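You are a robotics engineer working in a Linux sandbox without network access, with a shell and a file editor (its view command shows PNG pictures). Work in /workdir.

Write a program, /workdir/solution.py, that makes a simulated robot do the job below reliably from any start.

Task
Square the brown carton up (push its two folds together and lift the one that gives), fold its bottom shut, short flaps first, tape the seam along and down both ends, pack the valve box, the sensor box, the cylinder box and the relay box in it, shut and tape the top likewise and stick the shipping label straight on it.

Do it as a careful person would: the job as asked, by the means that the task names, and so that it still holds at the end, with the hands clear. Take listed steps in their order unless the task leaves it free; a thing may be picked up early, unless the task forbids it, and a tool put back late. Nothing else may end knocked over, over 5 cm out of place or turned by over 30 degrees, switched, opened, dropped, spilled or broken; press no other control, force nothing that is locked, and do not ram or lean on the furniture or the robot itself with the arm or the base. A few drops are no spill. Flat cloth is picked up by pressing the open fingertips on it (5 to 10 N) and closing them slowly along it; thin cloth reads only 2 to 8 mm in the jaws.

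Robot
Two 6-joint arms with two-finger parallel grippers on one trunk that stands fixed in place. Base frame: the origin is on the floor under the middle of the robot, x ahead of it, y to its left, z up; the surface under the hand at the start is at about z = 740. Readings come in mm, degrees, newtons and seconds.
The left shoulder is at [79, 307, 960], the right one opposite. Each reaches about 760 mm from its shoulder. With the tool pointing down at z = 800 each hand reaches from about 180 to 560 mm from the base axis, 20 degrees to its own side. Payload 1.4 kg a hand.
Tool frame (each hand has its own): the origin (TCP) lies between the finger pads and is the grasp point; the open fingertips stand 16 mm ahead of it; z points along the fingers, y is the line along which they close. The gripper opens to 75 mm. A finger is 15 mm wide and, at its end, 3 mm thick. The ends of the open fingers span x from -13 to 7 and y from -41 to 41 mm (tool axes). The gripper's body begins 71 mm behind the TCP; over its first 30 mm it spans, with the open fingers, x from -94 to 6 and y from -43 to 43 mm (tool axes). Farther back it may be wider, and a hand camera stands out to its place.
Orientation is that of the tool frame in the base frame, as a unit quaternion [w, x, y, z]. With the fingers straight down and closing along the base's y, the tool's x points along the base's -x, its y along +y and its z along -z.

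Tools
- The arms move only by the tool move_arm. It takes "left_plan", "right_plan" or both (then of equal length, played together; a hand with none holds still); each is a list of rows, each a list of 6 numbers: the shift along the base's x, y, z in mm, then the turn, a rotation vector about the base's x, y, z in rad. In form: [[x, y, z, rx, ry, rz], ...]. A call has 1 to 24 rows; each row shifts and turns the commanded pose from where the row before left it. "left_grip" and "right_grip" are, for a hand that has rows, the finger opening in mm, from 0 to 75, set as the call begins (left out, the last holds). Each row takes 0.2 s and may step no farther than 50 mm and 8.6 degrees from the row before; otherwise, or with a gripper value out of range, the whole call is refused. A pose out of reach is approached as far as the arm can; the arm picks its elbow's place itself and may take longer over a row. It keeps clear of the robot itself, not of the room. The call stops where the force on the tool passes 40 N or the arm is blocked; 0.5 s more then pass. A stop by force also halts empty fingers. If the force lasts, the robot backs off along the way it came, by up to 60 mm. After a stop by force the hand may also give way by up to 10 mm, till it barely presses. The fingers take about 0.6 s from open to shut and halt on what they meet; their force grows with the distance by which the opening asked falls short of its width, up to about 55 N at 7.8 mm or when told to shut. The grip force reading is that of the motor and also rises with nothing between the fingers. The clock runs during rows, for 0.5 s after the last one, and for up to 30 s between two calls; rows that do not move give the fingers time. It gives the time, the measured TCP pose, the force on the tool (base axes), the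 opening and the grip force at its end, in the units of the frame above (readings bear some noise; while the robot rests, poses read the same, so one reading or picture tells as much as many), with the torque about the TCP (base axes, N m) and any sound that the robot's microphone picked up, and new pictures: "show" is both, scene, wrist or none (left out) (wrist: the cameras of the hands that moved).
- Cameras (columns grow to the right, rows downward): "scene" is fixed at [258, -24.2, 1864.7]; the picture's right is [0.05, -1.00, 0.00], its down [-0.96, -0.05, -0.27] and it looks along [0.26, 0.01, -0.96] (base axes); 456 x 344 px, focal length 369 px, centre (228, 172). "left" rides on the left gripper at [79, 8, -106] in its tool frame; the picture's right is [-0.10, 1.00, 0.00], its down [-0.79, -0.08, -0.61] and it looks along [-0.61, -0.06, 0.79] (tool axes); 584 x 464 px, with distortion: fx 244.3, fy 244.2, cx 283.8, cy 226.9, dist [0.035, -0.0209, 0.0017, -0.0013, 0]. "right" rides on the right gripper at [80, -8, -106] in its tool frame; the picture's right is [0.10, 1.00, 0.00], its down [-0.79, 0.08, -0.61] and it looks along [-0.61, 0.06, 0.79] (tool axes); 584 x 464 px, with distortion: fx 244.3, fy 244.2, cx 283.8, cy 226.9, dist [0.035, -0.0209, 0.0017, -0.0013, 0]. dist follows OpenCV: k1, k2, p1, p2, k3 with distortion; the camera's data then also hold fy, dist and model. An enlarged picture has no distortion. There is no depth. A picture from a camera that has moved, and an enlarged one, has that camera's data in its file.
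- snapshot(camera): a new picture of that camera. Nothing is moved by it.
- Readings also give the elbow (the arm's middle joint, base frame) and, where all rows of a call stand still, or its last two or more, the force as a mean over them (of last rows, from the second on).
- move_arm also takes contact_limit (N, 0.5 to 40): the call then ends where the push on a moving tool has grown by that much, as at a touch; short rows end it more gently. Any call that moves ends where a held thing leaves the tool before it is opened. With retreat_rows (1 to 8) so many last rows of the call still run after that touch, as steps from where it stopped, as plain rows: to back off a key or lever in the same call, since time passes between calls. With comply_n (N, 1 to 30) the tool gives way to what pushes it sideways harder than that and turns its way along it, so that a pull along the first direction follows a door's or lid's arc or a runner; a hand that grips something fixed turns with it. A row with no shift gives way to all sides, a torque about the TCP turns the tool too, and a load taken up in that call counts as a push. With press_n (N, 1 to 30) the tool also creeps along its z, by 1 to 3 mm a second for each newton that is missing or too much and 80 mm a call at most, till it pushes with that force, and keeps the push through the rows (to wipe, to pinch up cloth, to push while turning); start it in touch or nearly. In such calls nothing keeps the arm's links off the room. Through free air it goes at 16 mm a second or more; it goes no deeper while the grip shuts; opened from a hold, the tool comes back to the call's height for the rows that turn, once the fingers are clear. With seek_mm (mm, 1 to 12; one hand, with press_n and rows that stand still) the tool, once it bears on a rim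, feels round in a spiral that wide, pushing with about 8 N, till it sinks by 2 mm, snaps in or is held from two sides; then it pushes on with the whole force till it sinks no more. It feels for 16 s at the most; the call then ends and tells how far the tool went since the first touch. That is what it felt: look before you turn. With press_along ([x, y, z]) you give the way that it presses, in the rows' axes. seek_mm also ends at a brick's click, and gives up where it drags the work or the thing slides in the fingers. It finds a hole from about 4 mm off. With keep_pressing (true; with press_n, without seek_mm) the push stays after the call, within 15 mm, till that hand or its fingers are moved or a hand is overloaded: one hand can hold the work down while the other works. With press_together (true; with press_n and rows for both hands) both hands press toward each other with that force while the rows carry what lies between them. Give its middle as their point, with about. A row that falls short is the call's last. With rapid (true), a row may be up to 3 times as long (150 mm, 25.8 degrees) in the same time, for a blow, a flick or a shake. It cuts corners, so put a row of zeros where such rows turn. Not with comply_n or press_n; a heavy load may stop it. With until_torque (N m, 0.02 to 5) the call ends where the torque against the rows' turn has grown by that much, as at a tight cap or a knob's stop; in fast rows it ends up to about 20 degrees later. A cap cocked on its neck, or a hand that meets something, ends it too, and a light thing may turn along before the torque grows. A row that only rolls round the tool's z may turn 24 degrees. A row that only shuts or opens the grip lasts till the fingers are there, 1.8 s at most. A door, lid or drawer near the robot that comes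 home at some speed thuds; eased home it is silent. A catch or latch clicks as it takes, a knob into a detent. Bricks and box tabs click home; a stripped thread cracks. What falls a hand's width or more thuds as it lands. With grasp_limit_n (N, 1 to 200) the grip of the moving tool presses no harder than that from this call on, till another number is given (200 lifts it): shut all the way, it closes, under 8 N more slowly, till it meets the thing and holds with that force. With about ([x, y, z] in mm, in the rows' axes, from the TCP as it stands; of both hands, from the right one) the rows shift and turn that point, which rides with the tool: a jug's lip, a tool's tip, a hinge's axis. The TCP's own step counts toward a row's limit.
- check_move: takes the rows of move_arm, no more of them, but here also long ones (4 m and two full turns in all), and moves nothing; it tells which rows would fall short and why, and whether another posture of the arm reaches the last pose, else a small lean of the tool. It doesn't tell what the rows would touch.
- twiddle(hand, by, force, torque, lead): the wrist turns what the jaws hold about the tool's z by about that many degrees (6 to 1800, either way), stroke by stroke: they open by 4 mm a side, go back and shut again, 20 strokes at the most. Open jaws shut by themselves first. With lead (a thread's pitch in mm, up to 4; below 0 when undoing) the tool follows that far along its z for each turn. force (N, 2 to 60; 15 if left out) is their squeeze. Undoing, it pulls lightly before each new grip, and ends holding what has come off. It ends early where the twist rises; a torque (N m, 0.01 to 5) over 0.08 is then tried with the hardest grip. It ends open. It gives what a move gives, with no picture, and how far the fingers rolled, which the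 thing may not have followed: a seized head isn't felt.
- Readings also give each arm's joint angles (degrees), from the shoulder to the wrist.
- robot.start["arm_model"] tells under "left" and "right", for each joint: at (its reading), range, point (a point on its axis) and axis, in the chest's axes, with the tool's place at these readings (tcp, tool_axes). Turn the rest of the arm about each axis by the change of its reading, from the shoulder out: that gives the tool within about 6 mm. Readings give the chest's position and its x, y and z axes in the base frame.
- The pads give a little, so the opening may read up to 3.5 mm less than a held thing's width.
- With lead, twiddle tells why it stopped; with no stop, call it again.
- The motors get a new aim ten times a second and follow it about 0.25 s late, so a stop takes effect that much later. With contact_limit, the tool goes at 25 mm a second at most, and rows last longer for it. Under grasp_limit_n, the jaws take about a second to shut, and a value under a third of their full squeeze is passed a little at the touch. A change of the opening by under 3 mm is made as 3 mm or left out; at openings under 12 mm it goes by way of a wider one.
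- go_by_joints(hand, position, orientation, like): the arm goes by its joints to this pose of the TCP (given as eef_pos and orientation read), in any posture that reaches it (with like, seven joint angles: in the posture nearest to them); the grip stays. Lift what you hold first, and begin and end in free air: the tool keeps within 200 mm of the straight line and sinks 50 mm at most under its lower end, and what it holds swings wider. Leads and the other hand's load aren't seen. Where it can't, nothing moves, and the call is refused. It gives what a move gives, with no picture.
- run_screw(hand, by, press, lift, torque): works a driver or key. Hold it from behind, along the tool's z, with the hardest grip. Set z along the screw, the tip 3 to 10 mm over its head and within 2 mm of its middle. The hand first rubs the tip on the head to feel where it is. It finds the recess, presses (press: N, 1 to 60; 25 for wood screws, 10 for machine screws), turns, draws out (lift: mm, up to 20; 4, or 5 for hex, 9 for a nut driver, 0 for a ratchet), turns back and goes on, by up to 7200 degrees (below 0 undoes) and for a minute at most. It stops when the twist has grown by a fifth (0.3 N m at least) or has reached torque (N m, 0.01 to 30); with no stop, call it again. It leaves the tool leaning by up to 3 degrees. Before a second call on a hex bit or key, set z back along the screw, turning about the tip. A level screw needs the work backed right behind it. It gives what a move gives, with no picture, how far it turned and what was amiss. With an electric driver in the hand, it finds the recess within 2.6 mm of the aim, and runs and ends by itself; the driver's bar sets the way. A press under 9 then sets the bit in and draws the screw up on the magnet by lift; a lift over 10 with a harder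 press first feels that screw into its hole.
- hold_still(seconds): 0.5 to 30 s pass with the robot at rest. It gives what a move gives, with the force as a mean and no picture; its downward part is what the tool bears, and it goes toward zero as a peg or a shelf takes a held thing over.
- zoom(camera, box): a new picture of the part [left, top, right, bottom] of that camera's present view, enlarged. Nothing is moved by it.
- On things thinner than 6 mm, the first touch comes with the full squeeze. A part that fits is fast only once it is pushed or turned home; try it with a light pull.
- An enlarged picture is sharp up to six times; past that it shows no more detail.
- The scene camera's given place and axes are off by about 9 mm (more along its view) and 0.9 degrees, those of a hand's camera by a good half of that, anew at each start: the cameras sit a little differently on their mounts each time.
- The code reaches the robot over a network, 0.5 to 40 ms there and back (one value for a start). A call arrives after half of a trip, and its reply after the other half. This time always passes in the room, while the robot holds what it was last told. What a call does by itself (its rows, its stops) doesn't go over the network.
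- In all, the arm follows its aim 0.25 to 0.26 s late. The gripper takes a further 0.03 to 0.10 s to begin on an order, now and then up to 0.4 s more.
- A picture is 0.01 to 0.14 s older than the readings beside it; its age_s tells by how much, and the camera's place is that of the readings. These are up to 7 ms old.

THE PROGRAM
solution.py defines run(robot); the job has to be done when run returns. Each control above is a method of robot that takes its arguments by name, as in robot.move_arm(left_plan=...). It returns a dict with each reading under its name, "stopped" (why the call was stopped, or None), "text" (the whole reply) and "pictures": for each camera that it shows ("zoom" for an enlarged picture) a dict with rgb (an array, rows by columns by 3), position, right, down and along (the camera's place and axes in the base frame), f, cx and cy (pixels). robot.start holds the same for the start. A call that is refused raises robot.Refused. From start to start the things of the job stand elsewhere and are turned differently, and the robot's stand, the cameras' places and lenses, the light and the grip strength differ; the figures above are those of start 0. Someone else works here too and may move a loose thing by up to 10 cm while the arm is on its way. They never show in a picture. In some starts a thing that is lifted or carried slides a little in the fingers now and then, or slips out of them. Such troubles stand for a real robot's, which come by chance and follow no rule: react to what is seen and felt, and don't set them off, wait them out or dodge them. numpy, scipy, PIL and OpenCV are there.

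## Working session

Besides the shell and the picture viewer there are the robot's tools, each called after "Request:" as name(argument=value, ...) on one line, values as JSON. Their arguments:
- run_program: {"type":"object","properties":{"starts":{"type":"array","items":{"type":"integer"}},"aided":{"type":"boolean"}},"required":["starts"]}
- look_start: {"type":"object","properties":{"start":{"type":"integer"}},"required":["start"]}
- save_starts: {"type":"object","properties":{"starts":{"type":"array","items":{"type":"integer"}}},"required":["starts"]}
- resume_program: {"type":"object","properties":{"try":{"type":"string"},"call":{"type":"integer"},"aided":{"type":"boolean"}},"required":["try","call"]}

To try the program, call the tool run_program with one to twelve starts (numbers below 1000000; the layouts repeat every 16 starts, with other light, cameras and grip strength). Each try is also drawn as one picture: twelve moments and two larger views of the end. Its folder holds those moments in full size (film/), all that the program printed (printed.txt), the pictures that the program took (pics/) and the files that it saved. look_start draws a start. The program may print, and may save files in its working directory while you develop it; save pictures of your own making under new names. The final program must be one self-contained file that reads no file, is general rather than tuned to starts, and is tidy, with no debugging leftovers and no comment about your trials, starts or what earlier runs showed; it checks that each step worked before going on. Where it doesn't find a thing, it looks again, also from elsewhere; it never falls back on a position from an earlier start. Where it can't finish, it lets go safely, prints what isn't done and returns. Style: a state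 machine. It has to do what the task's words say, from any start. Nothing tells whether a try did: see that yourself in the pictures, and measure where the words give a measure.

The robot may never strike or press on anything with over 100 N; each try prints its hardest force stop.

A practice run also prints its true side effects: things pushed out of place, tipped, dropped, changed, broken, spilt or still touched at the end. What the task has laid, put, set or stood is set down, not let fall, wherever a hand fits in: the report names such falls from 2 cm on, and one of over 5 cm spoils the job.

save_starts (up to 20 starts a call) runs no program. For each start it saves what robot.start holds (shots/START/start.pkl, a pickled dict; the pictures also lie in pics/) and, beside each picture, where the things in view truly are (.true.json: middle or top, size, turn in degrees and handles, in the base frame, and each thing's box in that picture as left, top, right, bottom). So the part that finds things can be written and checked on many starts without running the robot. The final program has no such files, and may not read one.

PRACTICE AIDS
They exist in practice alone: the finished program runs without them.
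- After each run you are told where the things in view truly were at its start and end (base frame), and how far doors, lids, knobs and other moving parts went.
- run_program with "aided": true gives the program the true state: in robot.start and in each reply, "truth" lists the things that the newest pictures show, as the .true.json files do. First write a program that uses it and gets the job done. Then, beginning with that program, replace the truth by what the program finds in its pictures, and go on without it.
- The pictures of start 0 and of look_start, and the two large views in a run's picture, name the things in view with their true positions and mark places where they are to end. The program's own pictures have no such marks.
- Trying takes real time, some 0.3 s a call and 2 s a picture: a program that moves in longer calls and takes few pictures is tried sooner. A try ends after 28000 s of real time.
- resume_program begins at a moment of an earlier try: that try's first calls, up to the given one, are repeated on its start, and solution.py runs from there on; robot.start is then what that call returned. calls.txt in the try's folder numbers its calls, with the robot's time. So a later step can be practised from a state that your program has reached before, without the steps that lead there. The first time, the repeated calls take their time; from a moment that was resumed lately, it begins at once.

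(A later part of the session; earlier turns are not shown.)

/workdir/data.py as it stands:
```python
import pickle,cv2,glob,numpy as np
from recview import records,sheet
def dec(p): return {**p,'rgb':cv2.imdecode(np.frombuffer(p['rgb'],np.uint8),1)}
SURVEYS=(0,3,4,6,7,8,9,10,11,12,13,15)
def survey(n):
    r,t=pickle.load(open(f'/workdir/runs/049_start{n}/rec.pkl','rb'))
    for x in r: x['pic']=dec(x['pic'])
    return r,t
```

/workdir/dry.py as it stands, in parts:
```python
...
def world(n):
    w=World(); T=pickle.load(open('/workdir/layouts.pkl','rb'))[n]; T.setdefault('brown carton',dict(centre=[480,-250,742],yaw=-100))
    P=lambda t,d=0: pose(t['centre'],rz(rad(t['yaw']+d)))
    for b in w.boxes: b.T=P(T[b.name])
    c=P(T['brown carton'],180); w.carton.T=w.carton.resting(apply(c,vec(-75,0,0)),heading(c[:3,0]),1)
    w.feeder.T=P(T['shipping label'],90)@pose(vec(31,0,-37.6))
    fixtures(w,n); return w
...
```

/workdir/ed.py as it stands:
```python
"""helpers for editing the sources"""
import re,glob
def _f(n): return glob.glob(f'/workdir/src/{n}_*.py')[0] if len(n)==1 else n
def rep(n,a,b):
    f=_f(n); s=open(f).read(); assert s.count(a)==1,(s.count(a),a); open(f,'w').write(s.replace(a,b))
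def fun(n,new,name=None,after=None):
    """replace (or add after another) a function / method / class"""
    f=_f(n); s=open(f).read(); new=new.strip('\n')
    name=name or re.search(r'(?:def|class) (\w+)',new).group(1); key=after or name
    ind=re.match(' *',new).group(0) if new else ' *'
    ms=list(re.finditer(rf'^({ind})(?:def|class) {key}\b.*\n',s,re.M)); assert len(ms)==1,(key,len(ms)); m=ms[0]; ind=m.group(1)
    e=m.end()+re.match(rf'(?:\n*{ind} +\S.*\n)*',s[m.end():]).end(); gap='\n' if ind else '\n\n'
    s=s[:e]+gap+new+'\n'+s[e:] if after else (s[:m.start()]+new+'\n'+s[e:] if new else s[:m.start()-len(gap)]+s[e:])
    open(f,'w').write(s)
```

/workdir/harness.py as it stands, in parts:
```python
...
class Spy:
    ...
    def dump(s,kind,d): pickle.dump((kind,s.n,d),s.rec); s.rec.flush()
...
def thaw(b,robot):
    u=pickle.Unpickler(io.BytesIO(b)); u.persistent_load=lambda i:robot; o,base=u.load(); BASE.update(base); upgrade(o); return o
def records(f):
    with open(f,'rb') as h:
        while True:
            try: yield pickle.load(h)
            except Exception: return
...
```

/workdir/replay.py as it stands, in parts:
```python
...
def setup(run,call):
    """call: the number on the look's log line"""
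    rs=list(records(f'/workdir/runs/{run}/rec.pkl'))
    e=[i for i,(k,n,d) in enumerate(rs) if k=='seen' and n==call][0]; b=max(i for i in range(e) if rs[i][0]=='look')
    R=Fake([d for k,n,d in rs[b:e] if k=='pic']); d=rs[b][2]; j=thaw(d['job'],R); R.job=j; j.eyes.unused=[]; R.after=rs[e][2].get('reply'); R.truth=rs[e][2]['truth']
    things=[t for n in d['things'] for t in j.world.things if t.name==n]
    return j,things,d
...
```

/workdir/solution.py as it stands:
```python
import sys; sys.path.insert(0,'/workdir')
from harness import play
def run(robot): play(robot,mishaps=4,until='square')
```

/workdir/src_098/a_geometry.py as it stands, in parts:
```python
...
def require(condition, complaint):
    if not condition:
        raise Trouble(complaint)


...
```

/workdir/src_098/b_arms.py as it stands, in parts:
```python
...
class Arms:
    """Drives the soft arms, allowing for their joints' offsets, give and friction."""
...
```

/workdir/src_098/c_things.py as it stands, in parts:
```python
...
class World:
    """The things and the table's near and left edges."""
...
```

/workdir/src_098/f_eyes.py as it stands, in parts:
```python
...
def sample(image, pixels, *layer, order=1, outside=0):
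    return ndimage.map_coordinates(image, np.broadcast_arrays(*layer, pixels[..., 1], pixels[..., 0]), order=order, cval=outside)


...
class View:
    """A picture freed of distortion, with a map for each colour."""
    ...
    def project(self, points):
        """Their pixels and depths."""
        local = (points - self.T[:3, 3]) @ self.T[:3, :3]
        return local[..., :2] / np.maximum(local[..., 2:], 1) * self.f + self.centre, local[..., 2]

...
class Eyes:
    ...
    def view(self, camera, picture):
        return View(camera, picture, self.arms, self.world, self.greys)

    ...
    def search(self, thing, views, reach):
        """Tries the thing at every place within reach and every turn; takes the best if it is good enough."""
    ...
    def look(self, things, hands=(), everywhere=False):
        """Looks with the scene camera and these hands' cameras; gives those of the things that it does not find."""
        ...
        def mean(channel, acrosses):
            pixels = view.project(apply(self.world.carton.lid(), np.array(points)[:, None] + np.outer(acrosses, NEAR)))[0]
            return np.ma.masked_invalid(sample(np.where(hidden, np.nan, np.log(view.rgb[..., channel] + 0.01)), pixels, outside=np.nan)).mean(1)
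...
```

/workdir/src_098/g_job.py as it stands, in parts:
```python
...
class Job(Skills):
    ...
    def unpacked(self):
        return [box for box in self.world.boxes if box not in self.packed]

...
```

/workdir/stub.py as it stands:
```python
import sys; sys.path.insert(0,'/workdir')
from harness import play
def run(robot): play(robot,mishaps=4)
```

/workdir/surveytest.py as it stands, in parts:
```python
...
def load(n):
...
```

```bash
cd /workdir && grep -n "near\b\|\.left\b\|\.far\b\|\.back\b" src/*.py | cut -c1-200; cat far.py; cat surveytest.py; cat replay.py
```

```text
src/a_geometry.py:99:    """The pose at p with that z, and its x (or y) as near as can be to the one given."""
src/c_things.py:303:    """The things and the table's near and left edges."""
src/c_things.py:309:        self.near, self.left = 0.0, 0.0
src/d_room.py:151:        """Blocks round those parts of the arms that come near the table in a stroke."""
src/d_room.py:156:        """How well (like mm of room) a load stays over the table, and near enough to be borne."""
src/d_room.py:157:        return ((balls[0, 0] - self.world.near) / 3, 4 * (45 - self.arms.sag(hand, q))) if self.world.held(hand) else (np.inf, np.inf)
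src/d_room.py:184:        def near(qs, spread):
src/d_room.py:195:            ways = [[first, near(first + t * (last - first), spread), last] for t in self.dice.uniform(0, 1, 25)]
src/d_room.py:196:            ways += [[first, near(first, spread), near(last, spread), last] for _ in range(45 if rest else 10)]
src/e_strokes.py:149:    def way(hand, near, lean, slope):
src/e_strokes.py:152:        T = frame(near * NEAR - END * inward, toward(inward, toward(-NEAR, -UP, slope), lean), x=-SIDE[hand] * inward) @ pose(-corner)
src/e_strokes.py:158:    def make(near, *aims):
src/e_strokes.py:159:        return {"left": way("left", near, *aims[:2]), "right": way("right", near, *aims[2:])}
src/e_strokes.py:272:    def make(lean, near, turn, height):
src/e_strokes.py:273:        return {hand: [frame(vec(SIDE[hand] * (END + 80), near, height), pointing(lean, -90), x=toward(SIDE[hand] * ALONG, NEAR, turn))]}
src/e_strokes.py:286:# The hand cannot reach the floor by the near wall, so the sensor box shoves the valve box there.
src/f_eyes.py:81:        pixels = self.project(np.array([[x, y, TABLE] for x in range(380, 600, 12) for y in np.arange(-700, max(world.left - 20, 190), 12)]))[0]
src/f_eyes.py:413:        """Finds the bright rim at the table's near and left edges, and the board at its back."""
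src/f_eyes.py:419:        world.near = edge(np.array([[[x, y, TABLE] for y in range(-650, 190, 10)] for x in range(160, 420, 3)]), AHEAD)[0]
src/f_eyes.py:420:        world.left = edge(np.array([[[world.near + x, y, TABLE] for x in range(20, 400, 10)] for y in range(170, 450, 3)]), -LEFTWARD)[1]
src/f_eyes.py:432:        """Finds a packed box's top in the right hand's last picture, near where it was put; tells whether it is there."""
src/g_job.py:17:def spots_near(T):
src/g_job.py:127:            if T[0, 3] > self.world.near + 35 and T[1, 3] < self.world.left - 30 and room.gap(moved_balls(T, shape)) > margin:
src/g_job.py:145:        spots = [(0, place), *self.free_spots(thing, spots_near(place), margin=2)]
src/g_job.py:255:        self.open_spot = first_spot(spots_around(450, min(self.world.left - 330, -70), 92, *folds), self.good_for_opening, "stand the carton up")
src/g_job.py:267:        return carton.p[0] > self.world.near + 80 and self.clear_of_fixtures(carton, 10 - ease)
src/g_job.py:303:        return min(apply(carton.T, vec(s, 0, 0))[0] for s in (-200, 200)) > self.world.near + 25
src/g_job.py:349:        near = span(self.carton.fold(), self.flat_spot, 25, 7) < self.visits[self.step]
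src/g_job.py:350:        if near and self.lies_on_table(self.carton) and self.mover.can(squaring(self.carton, self.open_spot), ignore=LOOSE):
src/g_job.py:531:        offers = self.round_trips(gun, taping_grips(gun), spots_near(gun.place))
src/g_job.py:619:            self.relocate(self.gun, spots_near(self.gun.home), ["right"])
"""far.py run-prefix...: the far long flap's pushes as N/got/true/lever"""
import re,glob,sys
for f in sorted(g for a in sys.argv[1:] for g in glob.glob(f'runs/{a}*/log.txt')):
    for sec in open(f).read().split('== ['):
        if '] fold_long_flaps ' in sec.split('\n')[0]:
            out=[]; tr='0'
            for l in sec.split('\n'):
                m=re.search(r'push t\d+ L.* N([\d.]+) got(\d+) lever(\d+)',l)
                if m:
                    t=re.search(r' bb(\d+)' if 'roll0' not in l and 'roll-0' not in l and 'roll1 ' not in l and 'roll-1 ' not in l else r' ft(\d+)',l); tr=t[1] if t else tr
                    out.append(f'{float(m[1]):.0f}/{m[2]}/{tr}/{m[3]}')
            if out: print(f[5:16],sec.split(']')[0],len(out),*out[-7:])
import sys,time; sys.path.insert(0,'src')
from f_eyes import *
from data import *
from viz import *
from truth import *
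import facts
def load(n):
    s=pickle.load(open(f'shots/{n}/start.pkl','rb'))
    class R: start=s
    a=Arms(R); w=World(); e=Eyes(R,a,w); r,t=survey(n); views={}
    for tag in dict.fromkeys(x['tag'] for x in r):
        a.reply=dict(a.reply)
        for x in r:
            h=x['camera']
            if x['tag']==tag and h in SIDE and tag!='start':
                p=x['pic']; T=frame(p['position'],p['along'],x=p['right'])@inv(e.mount[h]); a.reply[h+'_joint angles']=np.insert(deg(ik(h,T)[0]),2,0); a.reply[h+'_opening']=74.9 if tag=='park' else 0
        views[tag]=[View('scene' if x['camera']=='zoom' else x['camera'],x['pic'],a,e.greys) for x in r if x['tag']==tag]
    return e,views,t
def first(e,views,verbose=True):
    w=e.world; out=[]
    for th in w.things:
        if th in (w.label,w.board): continue
        t0=time.time(); ok=e.search(th,views['park'][:1],np.inf) or e.search(th,views['park'][1:3],np.inf); ok and e.loosen(th); out.append(f'{th.name[:3]} {e.score:.2f} {time.time()-t0:.1f}s')
    if verbose: print('  search',*out,sep='; ')
def report(e,t):
    print('    ',*[f'{th.name[:3]} {(th.p-u.p).round().astype(int)}{deg(wrap(th.yaw-u.yaw)):.0f} {e.tally.get(th.name,(0,0))[0]}/{e.tally.get(th.name,(0,0))[1]}' for th in e.world.known() for u in [true_thing(t,th)] if u and th.name[:3] not in ('sen','rel')],*[f'{deg(o)}{(BASE[h]-NOMINAL_BASE[h]).round()}' for h,o in e.arms.offset.items()],sep='; ')
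if __name__=='__main__':
  for n in map(int,sys.argv[1:]):
    e,views,t=load(n); w=e.world; print(n); first(e,views)
    vs=views['park']+views['start'][1:]
    t0=time.time(); print('  refuted',[x.name for x in e.fit(vs,w.known())],f'{time.time()-t0:.1f}s', 'board',say(w.board),e.tally.get('board')); report(e,t)
    for tag in list(views)[2:]:
        print('  refuted',[x.name for x in e.fit(views[tag],w.known())]); report(e,t); vs=vs+views[tag]
    e.place(vs); sheet([overlay(e,v) for v in vs],3,1.1)
"""replays a recorded look offline: j,views,d = setup(run,call)"""
import sys; sys.path[:0]=['/workdir/src','/workdir']
from harness import *
class Fake:
    class Refused(Exception): pass
    def __init__(s,pics): s.pics=pics; s.job=None
    def nxt(s):
        d=s.pics.pop(0); p=dict(d['pic']); p['rgb']=cv2.imdecode(np.frombuffer(p['rgb'],np.uint8),1); return {'pictures':{d['key']:p}}
    def snapshot(s,camera): return s.nxt()
    def zoom(s,camera,box): return s.nxt()
    def hold_still(s,seconds): return s.after or s.job.arms.reply
def setup(run,call):
    """call: the number on the look's log line"""
    rs=list(records(f'/workdir/runs/{run}/rec.pkl'))
    e=[i for i,(k,n,d) in enumerate(rs) if k=='seen' and n==call][0]; b=max(i for i in range(e) if rs[i][0]=='look')
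    R=Fake([d for k,n,d in rs[b:e] if k=='pic']); d=rs[b][2]; j=thaw(d['job'],R); R.job=j; j.eyes.unused=[]; R.after=rs[e][2].get('reply'); R.truth=rs[e][2]['truth']
    things=[t for n in d['things'] for t in j.world.things if t.name==n]
    return j,things,d
def relook(run,call):
    j,things,d=setup(run,call); out=j.eyes.look(things,d['hands'],*d['a'],**d['k']); T=j.arms.robot.truth
    print(run,call,*[f'{t.name} {say(t)}'+(' MISSING' if t in out else '')+(f' err {wrong(t,true_thing(T,t))}' if T and t.T is not None else '')+' %d/%d;'%j.eyes.tally.get(t.name,(0,0)) for t in things]); return j
```

```bash
cd /workdir && cat > edges.py <<'E'
"""table edges found in every recorded try, by layout"""
import sys,glob,re,collections
from harness import *
rows=collections.defaultdict(list)
for f in sorted(glob.glob('runs/09[1-9]*/rec.pkl')):
    run=f.split('/')[1]; n=int(re.search(r'start(\d+)',run)[1])
    for k,c,d in records(f):
        if k=='state' and d['state']=='slide':
            try: j=thaw(d['job'],None)
            except Exception as e: break
            rows[n%16].append(f'{n}:{j.world.near:.0f}/{j.world.left:.0f}'); break
        if c>12: break
for k in sorted(rows): print(k,*rows[k])
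E
./py edges.py; ls shots | tr '\n' ' '; sed -n 298,322p src/c_things.py
```

```text
0 16:337/284 48:340/281
1 49:334/338
2 34:337/329 50:331/332
3 35:187/431 51:178/431
4 20:331/236 36:328/236 52:337/236
5 37:232/431 53:235/431
6 22:232/236 38:226/233 54:235/236
7 23:385/239 39:388/236 55:382/230
8 24:325/329 40:328/332 56:331/329
9 25:226/329 41:232/341 57:226/332
10 26:331/278 42:334/281 58:160/170
11 43:181/383
12 28:283/278 44:280/293
13 29:325/383 45:337/386
14 30:283/332 46:292/335
15 47:283/335
0 1 10 11 12 13 14 15 2 3 4 5 6 7 8 9     def parts(self):
        return [Part("", "white", pose(), LABEL)]


class World:
    """The things and the table's near and left edges."""

    def __init__(self):
        self.carton, self.gun, self.feeder, self.label, self.board = Carton(), Gun(), Feeder(), Label(), Board()
        self.boxes = [Box(name) for name in BOXES]
        self.things = [self.carton, self.gun, self.feeder, self.label, *self.boxes]
        self.near, self.left = 0.0, 0.0

    def known(self):
        return [thing for thing in self.things if thing.T is not None]

    def held(self, hand):
        return next((thing for thing in self.things if thing.hand == hand), None)

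    def before_board(self, points):
        return self.board.T is None or apply(inv(self.board.T), points)[:, 1] > 10

    def blocks(self):
        blocks = [("table", pose(vec(700, 0, TABLE - 100)), vec(520, 1500, 100)), CHEST, MAST]
        return blocks + [block for thing in [self.board, *self.things] if thing.T is not None and not thing.hand for block in thing.blocks()]
```

```bash
cd /workdir && cat > edges2.py <<'E'
"""collects the survey's overview of every recorded try"""
import sys,glob,re,collections
from replay import *
out={}
for f in sorted(glob.glob('runs/09[1-9]*/rec.pkl')):
    run=f.split('/')[1]; n=int(re.search(r'start(\d+)',run)[1])
    if n in out: continue
    try:
        first=next(c for k,c,d in records(f) if k=='seen')
        if first>4: continue
        j,things,d=setup(run,first); j.eyes.look(things,d['hands'],*d['a'],**d['k'])
    except Exception as e: print(run,repr(e)); continue
    out[n]=j.eyes.overview
class Plain(pickle.Pickler): pass
pickle.dump(out,open('overviews.pkl','wb')); print(sorted(out))
E
time ./py edges2.py
```

```text
[16, 20, 22, 23, 24, 25, 26, 28, 29, 30, 34, 35, 36, 37, 38, 39, 40, 41, 42, 43, 44, 45, 46, 47, 48, 49, 50, 51, 52, 53, 54, 55, 56, 57, 58]
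real	1m50.337s
user	1m47.106s
sys	0m2.769s
```

```bash
cd /workdir && cat > edges3.py <<'E'
from replay import *
V=pickle.load(open('overviews.pkl','rb'))
ns=[int(a) for a in sys.argv[1:]]
ims=[]
for n in ns:
    v=V[n]; X,Y=np.meshgrid(np.arange(800,100,-3),np.arange(520,-900,-3),indexing='ij')
    P=np.stack([X,Y,np.full(X.shape,TABLE)],-1); px=v.project(P)[0]
    im=np.stack([sample(v.rgb[...,k],px,outside=np.nan) for k in range(3)],-1)
    im=np.uint8(np.clip(np.nan_to_num(im)*150,0,255)); im=np.ascontiguousarray(im); cv2.putText(im,str(n),(4,16),0,0.5,(255,255,0)); ims.append(im)
while len(ims)%3: ims.append(ims[0]*0)
cv2.imwrite('v/a.png',np.vstack([np.hstack(ims[i:i+3]) for i in range(0,len(ims),3)])[...,::-1])
v=V[ns[0]]
for x in range(300,380,3):
    l=sample(v.light,v.project(np.array([[x,y,TABLE] for y in range(-650,190,10)]))[0],outside=np.nan); print(x,round(np.nanmedian(l),2),end='; ')
E
./py edges3.py 58 26 42 35 37 39 43 45 22 28 57 48
```

```text
300 0.97; 303 0.97; 306 0.96; 309 0.96; 312 0.95; 315 0.95; 318 0.94; 321 0.92; 324 0.91; 327 0.91; 330 0.9; 333 0.89; 336 0.88; 339 0.87; 342 0.85; 345 0.91; 348 1.18; 351 1.37; 354 1.33; 357 1.11; 360 1.05; 363 1.06; 366 1.06; 369 1.07; 372 1.07; 375 1.07; 378 1.07; 
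```

View /workdir/v/a.png

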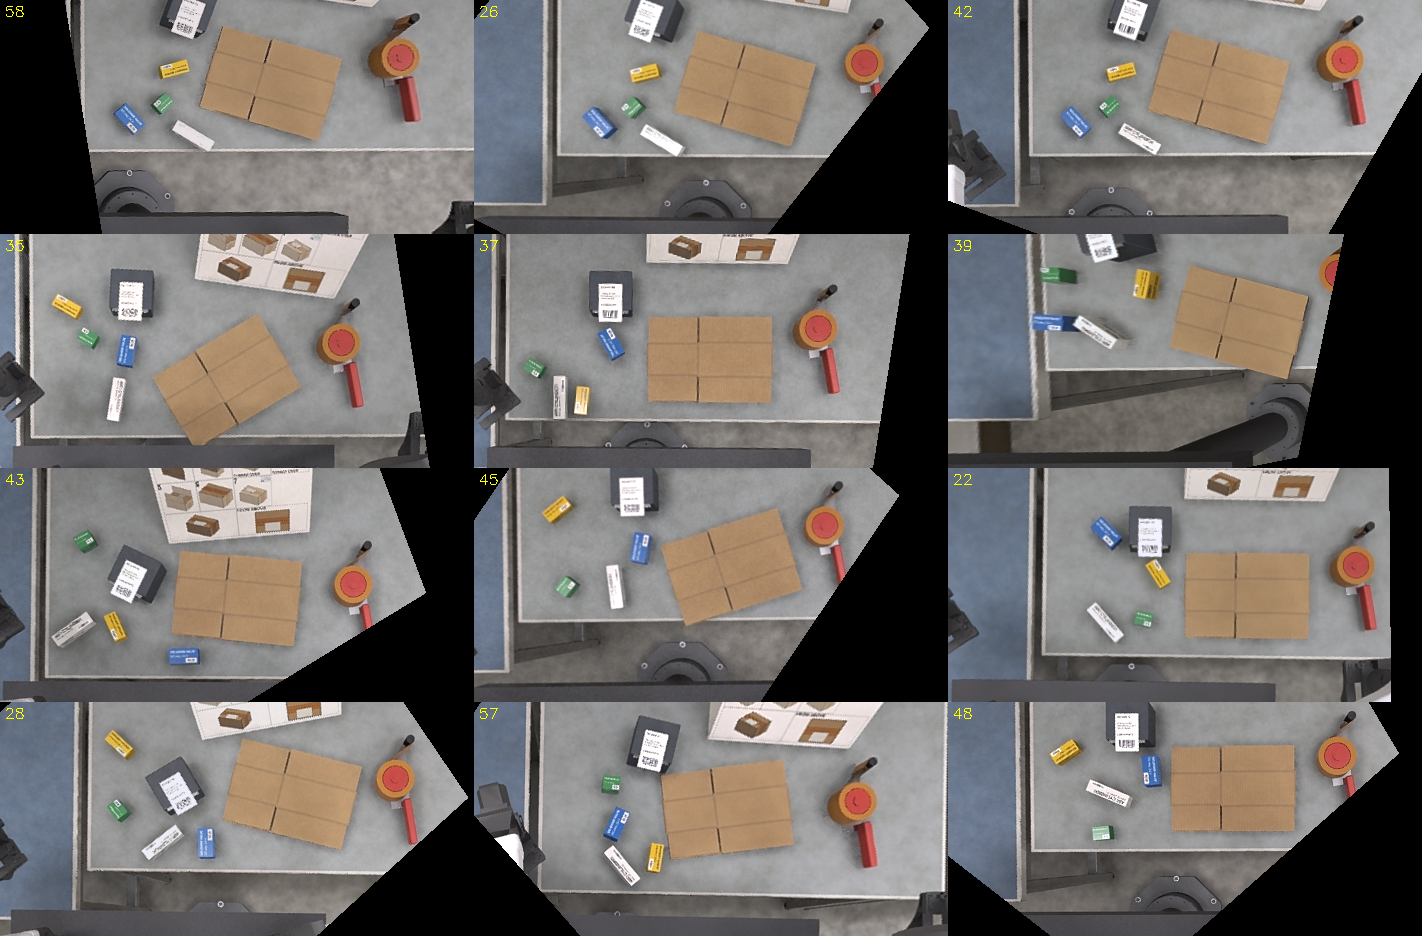

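```bash
cd /workdir && cat > edges4.py <<'E'
from replay import *
import json
from PIL import Image
V=pickle.load(open('overviews.pkl','rb'))
def from_files(path):
    meta=json.load(open(path+'.json')); meta['rgb']=np.array(Image.open(path+'.png').convert('RGB'))
    class R: start=pickle.load(open('shots/0/start.pkl','rb'))
    return View('scene',meta,Arms(R),World(),{})
for f in sorted(glob.glob('runs/0[6-9]*/pics/002_scene.json')+glob.glob('runs/1*/pics/002_scene.json')):
    n=int(re.search(r'start(\d+)',f)[1]) if (re:=__import__('re')) else 0
    if n not in V:
        try: V[n]=from_files(f[:-5])
        except Exception as e: print(f,repr(e)); break
def old(view,lines,inward):
    outside,*inside=(sample(view.light,view.project(lines+d*inward)[0],outside=np.nan) for d in (-6,5,20,35))
    return np.nan_to_num(np.clip(np.min(inside,axis=0)-outside,0,0.5)).mean(1)
def new(view,lines,inward):
    outside,*rim,inside,farther=(sample(view.light,view.project(lines+d*inward)[0],outside=np.nan) for d in (-7,2,6,10,20,35))
    return np.nan_to_num(np.clip(np.max(rim,axis=0)-np.maximum(outside,inside),0,0.2)*(np.minimum(inside,farther)>0.7)).mean(1)
def pick(s,xs):
    k=s.argmax(); return xs[k],s[k],s[abs(xs-xs[k])>20].max()/max(s[k],1e-9)
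if __name__=='__main__':
  for n in sorted(V,key=lambda n:(n%16,n)):
    out=[]
    for f in (old,new):
        xs=np.arange(160,420,3); near,s,r=pick(f(V[n],np.array([[[x,y,TABLE] for y in range(-650,190,10)] for x in xs]),AHEAD),xs)
        ys=np.arange(170,450,3); left,s2,r2=pick(f(V[n],np.array([[[near+x,y,TABLE] for x in range(20,400,10)] for y in ys]),-LEFTWARD),ys)
        out.append(f'{near} {s:.2f} r{r:.1f} / {left} {s2:.2f} r{r2:.1f}')
    print(n%16,n,*out,sep=' | ')
E
./py edges4.py
```

```text
0 | 0 | 340 0.43 r0.5 / 269 0.50 r0.0 | 337 0.20 r0.1 / 263 0.20 r0.1
0 | 16 | 340 0.28 r0.5 / 290 0.50 r0.1 | 340 0.20 r0.1 / 284 0.20 r0.1
0 | 32 | 346 0.23 r0.7 / 275 0.50 r0.0 | 346 0.20 r0.1 / 269 0.20 r0.1
0 | 48 | 355 0.34 r0.4 / 275 0.50 r0.0 | 352 0.16 r0.1 / 272 0.20 r0.1
0 | 64 | 346 0.36 r0.3 / 299 0.32 r0.1 | 343 0.17 r0.1 / 293 0.19 r0.4
1 | 1 | 331 0.25 r0.6 / 314 0.49 r0.1 | 331 0.20 r0.1 / 308 0.20 r0.2
1 | 17 | 328 0.37 r0.3 / 350 0.32 r0.3 | 322 0.20 r0.1 / 347 0.13 r0.3
1 | 33 | 340 0.30 r0.8 / 326 0.49 r0.1 | 337 0.20 r0.1 / 320 0.20 r0.1
1 | 49 | 334 0.42 r0.4 / 347 0.50 r0.2 | 334 0.20 r0.1 / 344 0.20 r0.1
1 | 65 | 340 0.47 r0.3 / 329 0.50 r0.1 | 346 0.20 r0.1 / 320 0.20 r0.2
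2 | 2 | 328 0.20 r0.4 / 335 0.47 r0.1 | 328 0.19 r0.0 / 332 0.19 r0.2
2 | 18 | 328 0.41 r0.3 / 314 0.50 r0.1 | 328 0.20 r0.1 / 311 0.20 r0.2
2 | 34 | 343 0.49 r0.3 / 317 0.50 r0.1 | 343 0.20 r0.1 / 317 0.20 r0.2
2 | 50 | 325 0.41 r0.2 / 323 0.50 r0.1 | 328 0.18 r0.1 / 326 0.19 r0.2
2 | 66 | 346 0.50 r0.2 / 341 0.50 r0.1 | 346 0.20 r0.0 / 338 0.20 r0.1
3 | 3 | 178 0.26 r0.2 / 422 0.42 r0.2 | 172 0.18 r0.1 / 422 0.17 r0.2
3 | 19 | 160 0.17 r0.3 / 443 0.46 r0.2 | 160 0.11 r0.1 / 440 0.19 r0.4
3 | 35 | 190 0.28 r0.3 / 431 0.41 r0.2 | 187 0.17 r0.1 / 425 0.16 r0.3
3 | 51 | 163 0.29 r0.2 / 434 0.13 r0.5 | 160 0.13 r0.1 / 431 0.05 r0.6
3 | 67 | 187 0.31 r0.1 / 428 0.49 r0.2 | 184 0.17 r0.1 / 428 0.20 r0.2
4 | 4 | 331 0.31 r0.2 / 209 0.46 r0.0 | 331 0.14 r0.1 / 209 0.20 r0.1
4 | 20 | 337 0.45 r0.5 / 239 0.48 r0.1 | 334 0.18 r0.2 / 233 0.20 r0.1
4 | 36 | 328 0.39 r0.3 / 245 0.13 r0.5 | 325 0.16 r0.2 / 245 0.06 r0.2
4 | 52 | 331 0.38 r0.3 / 251 0.50 r0.1 | 331 0.16 r0.1 / 251 0.20 r0.2
4 | 68 | 343 0.42 r0.1 / 245 0.50 r0.1 | 346 0.17 r0.1 / 242 0.20 r0.2
5 | 5 | 244 0.29 r0.4 / 407 0.50 r0.3 | 238 0.15 r0.1 / 404 0.20 r0.2
5 | 21 | 241 0.42 r0.3 / 407 0.47 r0.3 | 241 0.17 r0.1 / 404 0.19 r0.2
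5 | 37 | 238 0.29 r0.6 / 425 0.39 r0.4 | 238 0.20 r0.1 / 428 0.16 r0.2
5 | 53 | 241 0.36 r0.4 / 281 0.16 r0.9 | 241 0.20 r0.1 / 437 0.05 r0.7
5 | 69 | 247 0.26 r0.6 / 419 0.50 r0.3 | 241 0.18 r0.1 / 416 0.20 r0.2
6 | 6 | 235 0.39 r0.3 / 227 0.49 r0.0 | 235 0.20 r0.1 / 224 0.20 r0.0
6 | 22 | 232 0.36 r0.3 / 239 0.49 r0.0 | 232 0.20 r0.1 / 236 0.20 r0.0
6 | 38 | 217 0.39 r0.3 / 239 0.30 r0.0 | 220 0.19 r0.1 / 233 0.13 r0.1
6 | 54 | 241 0.38 r0.3 / 245 0.25 r0.4 | 241 0.20 r0.1 / 242 0.11 r0.1
7 | 7 | 379 0.33 r0.1 / 197 0.39 r0.0 | 373 0.14 r0.1 / 197 0.18 r0.2
7 | 23 | 379 0.35 r0.1 / 257 0.50 r0.0 | 376 0.16 r0.1 / 260 0.18 r0.1
7 | 39 | 391 0.35 r0.1 / 239 0.19 r0.2 | 388 0.14 r0.0 / 236 0.14 r0.4
7 | 55 | 388 0.45 r0.1 / 230 0.50 r0.0 | 388 0.16 r0.1 / 233 0.18 r0.1
8 | 8 | 340 0.41 r0.6 / 338 0.41 r0.2 | 334 0.20 r0.1 / 332 0.16 r0.2
8 | 24 | 316 0.35 r0.3 / 332 0.46 r0.1 | 313 0.20 r0.1 / 329 0.18 r0.2
8 | 40 | 319 0.36 r0.3 / 338 0.50 r0.1 | 313 0.17 r0.1 / 332 0.20 r0.2
8 | 56 | 328 0.33 r0.3 / 329 0.50 r0.1 | 325 0.20 r0.1 / 323 0.20 r0.2
9 | 9 | 235 0.35 r0.1 / 341 0.49 r0.1 | 232 0.16 r0.1 / 338 0.20 r0.1
9 | 25 | 223 0.29 r0.1 / 317 0.47 r0.1 | 220 0.20 r0.1 / 311 0.20 r0.0
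9 | 41 | 232 0.29 r0.4 / 356 0.46 r0.1 | 229 0.20 r0.1 / 350 0.20 r0.0
9 | 57 | 217 0.26 r0.1 / 329 0.38 r0.1 | 220 0.19 r0.1 / 326 0.17 r0.1
10 | 10 | 349 0.23 r1.0 / 275 0.45 r0.1 | 349 0.19 r0.1 / 272 0.18 r0.1
10 | 26 | 331 0.34 r0.1 / 272 0.50 r0.0 | 325 0.16 r0.1 / 266 0.20 r0.1
10 | 42 | 334 0.43 r0.5 / 278 0.50 r0.1 | 328 0.19 r0.1 / 275 0.20 r0.1
10 | 58 | 163 0.33 r0.5 / 275 0.04 r0.9 | 343 0.19 r0.1 / 272 0.12 r0.0
11 | 11 | 187 0.35 r0.2 / 374 0.45 r0.1 | 181 0.17 r0.1 / 374 0.20 r0.2
11 | 27 | 193 0.22 r0.3 / 386 0.49 r0.2 | 187 0.12 r0.2 / 389 0.20 r0.2
11 | 43 | 169 0.26 r0.2 / 386 0.44 r0.1 | 172 0.11 r0.2 / 389 0.19 r0.2
11 | 59 | 214 0.21 r0.4 / 383 0.47 r0.2 | 211 0.09 r0.2 / 389 0.19 r0.2
12 | 12 | 298 0.15 r0.6 / 287 0.34 r0.1 | 298 0.04 r0.4 / 281 0.18 r0.3
12 | 28 | 289 0.40 r0.3 / 260 0.49 r0.1 | 289 0.19 r0.1 / 254 0.20 r0.1
12 | 44 | 268 0.42 r0.1 / 317 0.50 r0.1 | 268 0.18 r0.1 / 311 0.20 r0.1
12 | 60 | 277 0.40 r0.1 / 275 0.49 r0.0 | 274 0.20 r0.1 / 272 0.20 r0.1
13 | 13 | 346 0.33 r0.7 / 395 0.50 r0.1 | 346 0.17 r0.1 / 392 0.20 r0.2
13 | 29 | 304 0.38 r0.1 / 383 0.21 r0.2 | 304 0.14 r0.1 / 377 0.20 r1.0
13 | 45 | 343 0.27 r0.5 / 392 0.50 r0.1 | 340 0.14 r0.1 / 389 0.20 r0.2
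13 | 61 | 337 0.44 r0.6 / 368 0.48 r0.1 | 337 0.18 r0.1 / 362 0.19 r0.2
14 | 14 | 286 0.30 r0.3 / 308 0.49 r0.2 | 280 0.16 r0.1 / 302 0.20 r0.1
14 | 30 | 268 0.26 r0.3 / 329 0.50 r0.2 | 268 0.15 r0.1 / 326 0.20 r0.1
14 | 46 | 304 0.47 r0.5 / 338 0.45 r0.2 | 307 0.20 r0.1 / 335 0.18 r0.2
14 | 62 | 283 0.35 r0.5 / 341 0.44 r0.3 | 283 0.20 r0.1 / 338 0.18 r0.3
15 | 15 | 259 0.49 r0.1 / 347 0.50 r0.1 | 256 0.20 r0.1 / 341 0.20 r0.1
15 | 31 | 271 0.38 r0.1 / 290 0.50 r0.1 | 268 0.20 r0.1 / 284 0.20 r0.1
15 | 47 | 286 0.31 r0.5 / 335 0.50 r0.1 | 283 0.19 r0.1 / 329 0.20 r0.1
15 | 63 | 274 0.47 r0.1 / 335 0.50 r0.1 | 277 0.20 r0.1 / 329 0.20 r0.1
```

```bash
cd /workdir && cat > edges5.py <<'E'
from edges4 import *
def both(view,lines,inward):
    outside,*rim,inside,farther=(sample(view.light,view.project(lines+d*inward)[0],outside=np.nan) for d in (-8,1,5,9,20,35))
    table=np.minimum(inside,farther)
    ridge=np.clip(np.max(rim,axis=0)-np.maximum(outside,inside),0,0.2)
    return np.nan_to_num(ridge*(table>0.75)*np.clip(table-outside,0.15,0.5)).mean(1)
for n in sorted(V,key=lambda n:(n%16,n)):
    f=both
    xs=np.arange(160,420,3); near,s,r=pick(f(V[n],np.array([[[x,y,TABLE] for y in range(-650,190,10)] for x in xs]),AHEAD),xs)
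    ys=np.arange(170,450,3); left,s2,r2=pick(f(V[n],np.array([[[near+x,y,TABLE] for x in range(20,400,10)] for y in ys]),-LEFTWARD),ys)
    print(f'{n}: {near} r{r:.1f} {left} r{r2:.1f}',end='\n' if n+16 not in V else ' | ')
E
./py edges5.py; ./py edges3.py 29 53 51 > /dev/null
```

```text
0: 343 r0.0 266 r0.0 | 16: 340 r0.0 287 r0.0 | 32: 346 r0.1 272 r0.1 | 48: 355 r0.1 272 r0.0 | 64: 343 r0.0 299 r0.0
1: 331 r0.1 317 r0.1 | 17: 328 r0.1 350 r0.1 | 33: 343 r0.1 329 r0.0 | 49: 334 r0.1 347 r0.1 | 65: 340 r0.1 326 r0.1
2: 328 r0.0 332 r0.0 | 18: 328 r0.0 314 r0.0 | 34: 343 r0.0 317 r0.1 | 50: 328 r0.0 326 r0.1 | 66: 346 r0.0 338 r0.1
3: 181 r0.1 419 r0.1 | 19: 160 r0.1 440 r0.2 | 35: 193 r0.1 428 r0.2 | 51: 166 r0.1 434 r0.6 | 67: 184 r0.0 431 r0.2
4: 331 r0.1 209 r0.0 | 20: 334 r0.1 239 r0.0 | 36: 328 r0.1 245 r0.1 | 52: 334 r0.1 248 r0.1 | 68: 343 r0.1 245 r0.1
5: 247 r0.0 407 r0.1 | 21: 241 r0.0 404 r0.2 | 37: 238 r0.0 425 r0.2 | 53: 244 r0.0 437 r0.4 | 69: 247 r0.0 419 r0.1
6: 238 r0.1 227 r0.0 | 22: 232 r0.0 239 r0.0 | 38: 220 r0.0 236 r0.0 | 54: 244 r0.0 242 r0.0
7: 382 r0.0 194 r0.0 | 23: 379 r0.0 257 r0.0 | 39: 391 r0.0 233 r0.2 | 55: 388 r0.0 230 r0.0
8: 340 r0.1 335 r0.1 | 24: 319 r0.0 329 r0.1 | 40: 319 r0.0 335 r0.1 | 56: 328 r0.0 326 r0.1
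9: 235 r0.1 338 r0.0 | 25: 223 r0.1 314 r0.0 | 41: 235 r0.1 359 r0.0 | 57: 220 r0.1 329 r0.0
10: 349 r0.1 272 r0.0 | 26: 331 r0.1 272 r0.0 | 42: 331 r0.0 275 r0.0 | 58: 349 r0.2 275 r0.0
11: 181 r0.1 383 r0.1 | 27: 196 r0.2 389 r0.1 | 43: 172 r0.1 389 r0.1 | 59: 211 r0.1 383 r0.1
12: 301 r0.2 284 r0.0 | 28: 289 r0.0 257 r0.0 | 44: 268 r0.0 317 r0.1 | 60: 280 r0.1 275 r0.1
13: 346 r0.0 392 r0.1 | 29: 301 r0.0 383 r0.5 | 45: 343 r0.0 389 r0.0 | 61: 337 r0.1 365 r0.1
14: 286 r0.1 305 r0.0 | 30: 268 r0.1 326 r0.1 | 46: 307 r0.1 338 r0.1 | 62: 283 r0.1 341 r0.1
15: 256 r0.0 344 r0.0 | 31: 274 r0.0 290 r0.1 | 47: 286 r0.0 332 r0.1 | 63: 274 r0.0 338 r0.1
```

View /workdir/v/a.png

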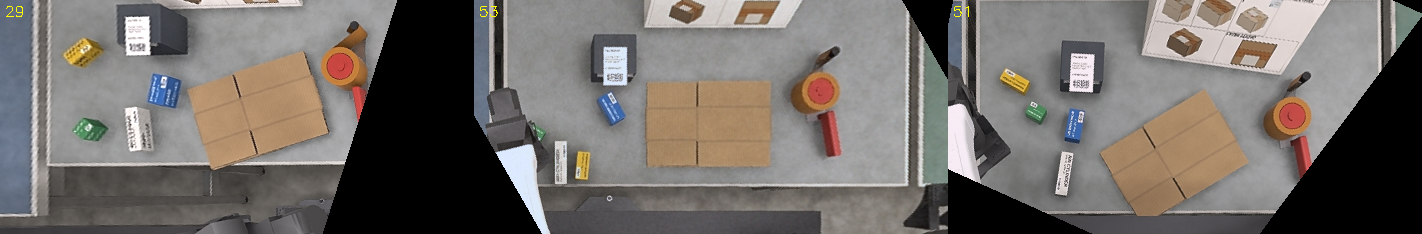

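```bash
cd /workdir && cat > /tmp/e.py <<'E'
import sys; sys.path.insert(0,'/workdir')
from ed import rep
rep('f','''            outside, *inside = (sample(view.light, view.project(lines + d * inward)[0], outside=np.nan) for d in (-6, 5, 20, 35))
            return lines[np.nan_to_num(np.clip(np.min(inside, axis=0) - outside, 0, 0.5)).mean(1).argmax(), 0]
''','''            across = (sample(view.light, view.project(lines + d * inward)[0], outside=np.nan) for d in (-8, 1, 5, 9, 20, 35))
            outside, *rim, inside, farther = across
            ridge, top = np.clip(np.max(rim, axis=0) - np.maximum(outside, inside), 0, 0.2), np.minimum(inside, farther)
            return lines[np.nan_to_num(ridge * (top > 0.75) * np.clip(top - outside, 0.15, 0.5)).mean(1).argmax(), 0]
''')
rep('g','''    def find(self, *things):
        """Looks for the things with the hands out of the way, then with the hands' cameras from elsewhere."""
''','''    def seek(self, *things):
        """Looks for the things with the hands out of the way, then with the hands' cameras from elsewhere; gives the missing ones."""
''')
rep('g','''                missing = self.eyes.look(missing, [hand], everywhere=True)
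        require(not missing''','''                missing = self.eyes.look(missing, [hand], everywhere=True)
        return missing

    def find(self, *things):
        missing = self.seek(*things)
        require(not missing''')
rep('g','''            self.eyes.look([self.gun, *self.unpacked()], everywhere=True)
''','''            self.seek(self.gun, *self.unpacked())
''')
E
./py /tmp/e.py && cp stub.py solution.py
```

```text
(no output)
```

Request:
run_program(starts=[58,59,61,62], aided=true)

```text
start 58: the program ran to its end; ended at 826 s after 569 calls; force stops 0; side effects: none; picture: runs/100_start58/film.png
truly, at the start (base frame, mm): brown carton middle [560.0, -212.0, 742.0], turned -106.0 degrees; valve box middle [432.0, 139.0, 758.0], turned -137.0 degrees; brown carton inside top [517.0, -200.0, 818.0], turned -106.0 degrees; sensor box middle [579.0, 6.0, 754.0], turned 105.0 degrees; cylinder box middle [382.0, -46.0, 756.0], turned -121.0 degrees; relay box middle [477.0, 41.0, 757.0], turned 133.0 degrees; shipping label middle [712.0, -17.0, 815.0], turned -110.0 degrees; brown carton front bottom flap middle [474.0, -187.0, 742.0], turned to 0.0 degrees (shut 90.0, open 0.0); brown carton back bottom flap middle [432.0, -331.0, 751.0], turned to 0.0 degrees (shut 90.0, open 0.0); brown carton left bottom flap middle [488.0, -155.0, 748.0], turned to 0.0 degrees (shut 90.0, open 0.0); brown carton back wall middle [518.0, -356.0, 751.0], turned to 178.0 degrees (shut 90.0, open 0.0); brown carton left wall middle [569.0, -179.0, 748.0], turned to 2.0 degrees (shut 90.0, open 0.0); brown carton front top flap middle [645.0, -237.0, 742.0], turned to 0.0 degrees (shut 90.0, open 0.0); brown carton left top flap middle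 [651.0, -202.0, 748.0], turned to 0.0 degrees (shut 90.0, open 0.0); red scrap tray middle [570.0, 700.0, 752.0], turned -90.0 degrees; brown carton back top flap middle [603.0, -381.0, 751.0], turned to 0.0 degrees (shut 90.0, open 0.0)
truly, at the end (base frame, mm): brown carton middle [507.0, -107.0, 792.0], turned -52.0 degrees; shipping label middle [416.0, -184.0, 845.0], turned -142.0 degrees
truly, parts that move: brown carton front bottom flap turns from 90 (shut) to 0 (open) degrees: 0 at the start, -1.7 to 90.5 on the way, 90 at the end; brown carton back bottom flap turns from 90 (shut) to 0 (open) degrees: 0 at the start, -10.5 to 90.7 on the way, 90 at the end; brown carton left bottom flap turns from 90 (shut) to 0 (open) degrees: 0 at the start, 0 to 172 on the way, 89.7 at the end; brown carton back wall turns from 90 (shut) to 0 (open) degrees: 178 at the start, 45 to 178 on the way, 92.6 at the end; brown carton left wall turns from 90 (shut) to 0 (open) degrees: 2 at the start, 2 to 135 on the way, 87.4 at the end; brown carton front top flap turns from 90 (shut) to 0 (open) degrees: 0 at the start, -0.6 to 90.5 on the way, 90.5 at the end; brown carton left top flap turns from 90 (shut) to 0 (open) degrees: 0 at the start, 0 to 172 on the way, 98.5 at the end; brown carton back top flap turns from 90 (shut) to 0 (open) degrees: 0 at the start, -0.5 to 90.6 on the way, 90.4 at the end
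pack: no clear way to take the sensor box
all done

start 59: the program ran to its end; ended at 793 s after 523 calls; force stops 0; side effects: none; picture: runs/100_start59/film.png
truly, at the start (base frame, mm): brown carton middle [431.0, -118.0, 742.0], turned -95.0 degrees; valve box middle [247.0, -40.0, 758.0], turned -88.0 degrees; brown carton inside top [387.0, -114.0, 818.0], turned -95.0 degrees; sensor box middle [334.0, 163.0, 754.0], turned -155.0 degrees; cylinder box middle [325.0, 285.0, 756.0], turned -54.0 degrees; relay box middle [586.0, 253.0, 757.0], turned -60.0 degrees; shipping label middle [450.0, 108.0, 815.0], turned -115.0 degrees; brown carton left bottom flap middle [350.0, -75.0, 748.0], turned to 0.0 degrees (shut 90.0, open 0.0); brown carton front bottom flap middle [343.0, -110.0, 742.0], turned to 0.0 degrees (shut 90.0, open 0.0); brown carton left wall middle [435.0, -83.0, 748.0], turned to 2.0 degrees (shut 90.0, open 0.0); brown carton back bottom flap middle [329.0, -259.0, 751.0], turned to 0.0 degrees (shut 90.0, open 0.0); brown carton back wall middle [417.0, -267.0, 751.0], turned to 178.0 degrees (shut 90.0, open 0.0); label feeder middle [478.0, 95.0, 777.0], turned -115.0 degrees; brown carton left top flap middle [519.0, -91.0, 748.0], turned to 0.0 degrees (shut 90.0, open 0.0); red scrap tray middle [420.0, 800.0, 752.0], turned -90.0 degrees; brown carton front top flap middle [520.0, -127.0, 742.0], turned to 0.0 degrees (shut 90.0, open 0.0)
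truly, at the end (base frame, mm): brown carton middle [490.0, -95.0, 792.0], turned -49.0 degrees; shipping label middle [401.0, -177.0, 845.0], turned -137.0 degrees; red tape gun middle [426.0, -543.0, 769.0], turned 18.0 degrees; label feeder middle [478.0, 95.0, 777.0], turned -115.0 degrees
truly, parts that move: brown carton left bottom flap turns from 90 (shut) to 0 (open) degrees: 0 at the start, 0 to 172 on the way, 89.7 at the end; brown carton front bottom flap turns from 90 (shut) to 0 (open) degrees: 0 at the start, 0 to 90.5 on the way, 90 at the end; brown carton left wall turns from 90 (shut) to 0 (open) degrees: 2 at the start, 2 to 135 on the way, 87.4 at the end; brown carton back bottom flap turns from 90 (shut) to 0 (open) degrees: 0 at the start, -10.1 to 90.8 on the way, 90 at the end; brown carton back wall turns from 90 (shut) to 0 (open) degrees: 178 at the start, 45 to 178 on the way, 92.6 at the end; brown carton left top flap turns from 90 (shut) to 0 (open) degrees: 0 at the start, 0 to 172 on the way, 99.4 at the end; brown carton front top flap turns from 90 (shut) to 0 (open) degrees: 0 at the start, -0.5 to 90.6 on the way, 90.5 at the end; brown carton back top flap turns from 90 (shut) to 0 (open) degrees: 0 at the start, -0.1 to 90.6 on the way, 90.5 at the end
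all done

start 61: the program ran to its end; ended at 792 s after 540 calls; force stops 0; side effects: none; picture: runs/100_start61/film.png
truly, at the start (base frame, mm): brown carton middle [471.0, -189.0, 742.0], turned -73.0 degrees; valve box middle [549.0, 4.0, 758.0], turned -11.0 degrees; brown carton inside top [428.0, -202.0, 818.0], turned -73.0 degrees; sensor box middle [665.0, 247.0, 754.0], turned -51.0 degrees; cylinder box middle [437.0, 79.0, 756.0], turned 7.0 degrees; relay box middle [439.0, 222.0, 757.0], turned -39.0 degrees; shipping label middle [682.0, 13.0, 815.0], turned -89.0 degrees; brown carton left bottom flap middle [379.0, -180.0, 748.0], turned to 0.0 degrees (shut 90.0, open 0.0); brown carton front bottom flap middle [386.0, -215.0, 742.0], turned to 0.0 degrees (shut 90.0, open 0.0); brown carton left wall middle [461.0, -156.0, 748.0], turned to 2.0 degrees (shut 90.0, open 0.0); brown carton back bottom flap middle [429.0, -359.0, 751.0], turned to 0.0 degrees (shut 90.0, open 0.0); brown carton left top flap middle [542.0, -131.0, 748.0], turned to 0.0 degrees (shut 90.0, open 0.0); brown carton front top flap middle [556.0, -163.0, 742.0], turned to 0.0 degrees (shut 90.0, open 0.0); brown carton back wall middle [514.0, -333.0, 751.0], turned to 178.0 degrees (shut 90.0, open 0.0); brown carton back top flap middle [599.0, -307.0, 751.0], turned to 0.0 degrees (shut 90.0, open 0.0)
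truly, at the end (base frame, mm): brown carton middle [509.0, -105.0, 792.0], turned -50.0 degrees; shipping label middle [422.0, -183.0, 845.0], turned -139.0 degrees
truly, parts that move: brown carton left bottom flap turns from 90 (shut) to 0 (open) degrees: 0 at the start, 0 to 172 on the way, 89.7 at the end; brown carton front bottom flap turns from 90 (shut) to 0 (open) degrees: 0 at the start, -1.4 to 90.5 on the way, 90 at the end; brown carton left wall turns from 90 (shut) to 0 (open) degrees: 2 at the start, 2 to 135 on the way, 87.4 at the end; brown carton back bottom flap turns from 90 (shut) to 0 (open) degrees: 0 at the start, -10.2 to 90.8 on the way, 90 at the end; brown carton left top flap turns from 90 (shut) to 0 (open) degrees: 0 at the start, 0 to 172 on the way, 100.1 at the end; brown carton front top flap turns from 90 (shut) to 0 (open) degrees: 0 at the start, -4.1 to 90.6 on the way, 90.5 at the end; brown carton back wall turns from 90 (shut) to 0 (open) degrees: 178 at the start, 45 to 178 on the way, 92.6 at the end; brown carton back top flap turns from 90 (shut) to 0 (open) degrees: 0 at the start, -0.6 to 90.6 on the way, 90.4 at the end
all done

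start 62: the program ran to its end; ended at 793 s after 539 calls; force stops 0; side effects: none; picture: runs/100_start62/film.png
truly, at the start (base frame, mm): brown carton middle [470.0, -205.0, 742.0], turned -90.0 degrees; valve box middle [669.0, 112.0, 758.0], turned 172.0 degrees; brown carton inside top [425.0, -205.0, 818.0], turned -90.0 degrees; sensor box middle [483.0, 261.0, 754.0], turned 2.0 degrees; cylinder box middle [391.0, 44.0, 756.0], turned -81.0 degrees; relay box middle [518.0, 183.0, 757.0], turned -68.0 degrees; shipping label middle [615.0, 10.0, 815.0], turned -90.0 degrees; brown carton left bottom flap middle [385.0, -170.0, 748.0], turned to 0.0 degrees (shut 90.0, open 0.0); brown carton front bottom flap middle [381.0, -205.0, 742.0], turned to 0.0 degrees (shut 90.0, open 0.0); brown carton left wall middle [470.0, -170.0, 748.0], turned to 2.0 degrees (shut 90.0, open 0.0); brown carton back bottom flap middle [381.0, -355.0, 751.0], turned to 0.0 degrees (shut 90.0, open 0.0); brown carton back wall middle [470.0, -355.0, 751.0], turned to 178.0 degrees (shut 90.0, open 0.0); brown carton left top flap middle [555.0, -170.0, 748.0], turned to 0.0 degrees (shut 90.0, open 0.0); brown carton front top flap middle [559.0, -205.0, 742.0], turned to 0.0 degrees (shut 90.0, open 0.0); brown carton back top flap middle [559.0, -355.0, 751.0], turned to 0.0 degrees (shut 90.0, open 0.0); label feeder middle [646.0, 10.0, 777.0], turned -90.0 degrees
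truly, at the end (base frame, mm): brown carton middle [500.0, -113.0, 792.0], turned -49.0 degrees; shipping label middle [413.0, -192.0, 845.0], turned -139.0 degrees
truly, parts that move: brown carton left bottom flap turns from 90 (shut) to 0 (open) degrees: 0 at the start, 0 to 172 on the way, 89.7 at the end; brown carton front bottom flap turns from 90 (shut) to 0 (open) degrees: 0 at the start, -1.5 to 90.5 on the way, 90 at the end; brown carton left wall turns from 90 (shut) to 0 (open) degrees: 2 at the start, 2 to 135 on the way, 87.4 at the end; brown carton back bottom flap turns from 90 (shut) to 0 (open) degrees: 0 at the start, -10.9 to 90.9 on the way, 90 at the end; brown carton back wall turns from 90 (shut) to 0 (open) degrees: 178 at the start, 45 to 178 on the way, 92.6 at the end; brown carton left top flap turns from 90 (shut) to 0 (open) degrees: 0 at the start, 0 to 172 on the way, 99.2 at the end; brown carton front top flap turns from 90 (shut) to 0 (open) degrees: 0 at the start, -2.1 to 90.5 on the way, 90.5 at the end; brown carton back top flap turns from 90 (shut) to 0 (open) degrees: 0 at the start, -1.2 to 90.6 on the way, 90.4 at the end
pack: the valve box is not where it was
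all done
```

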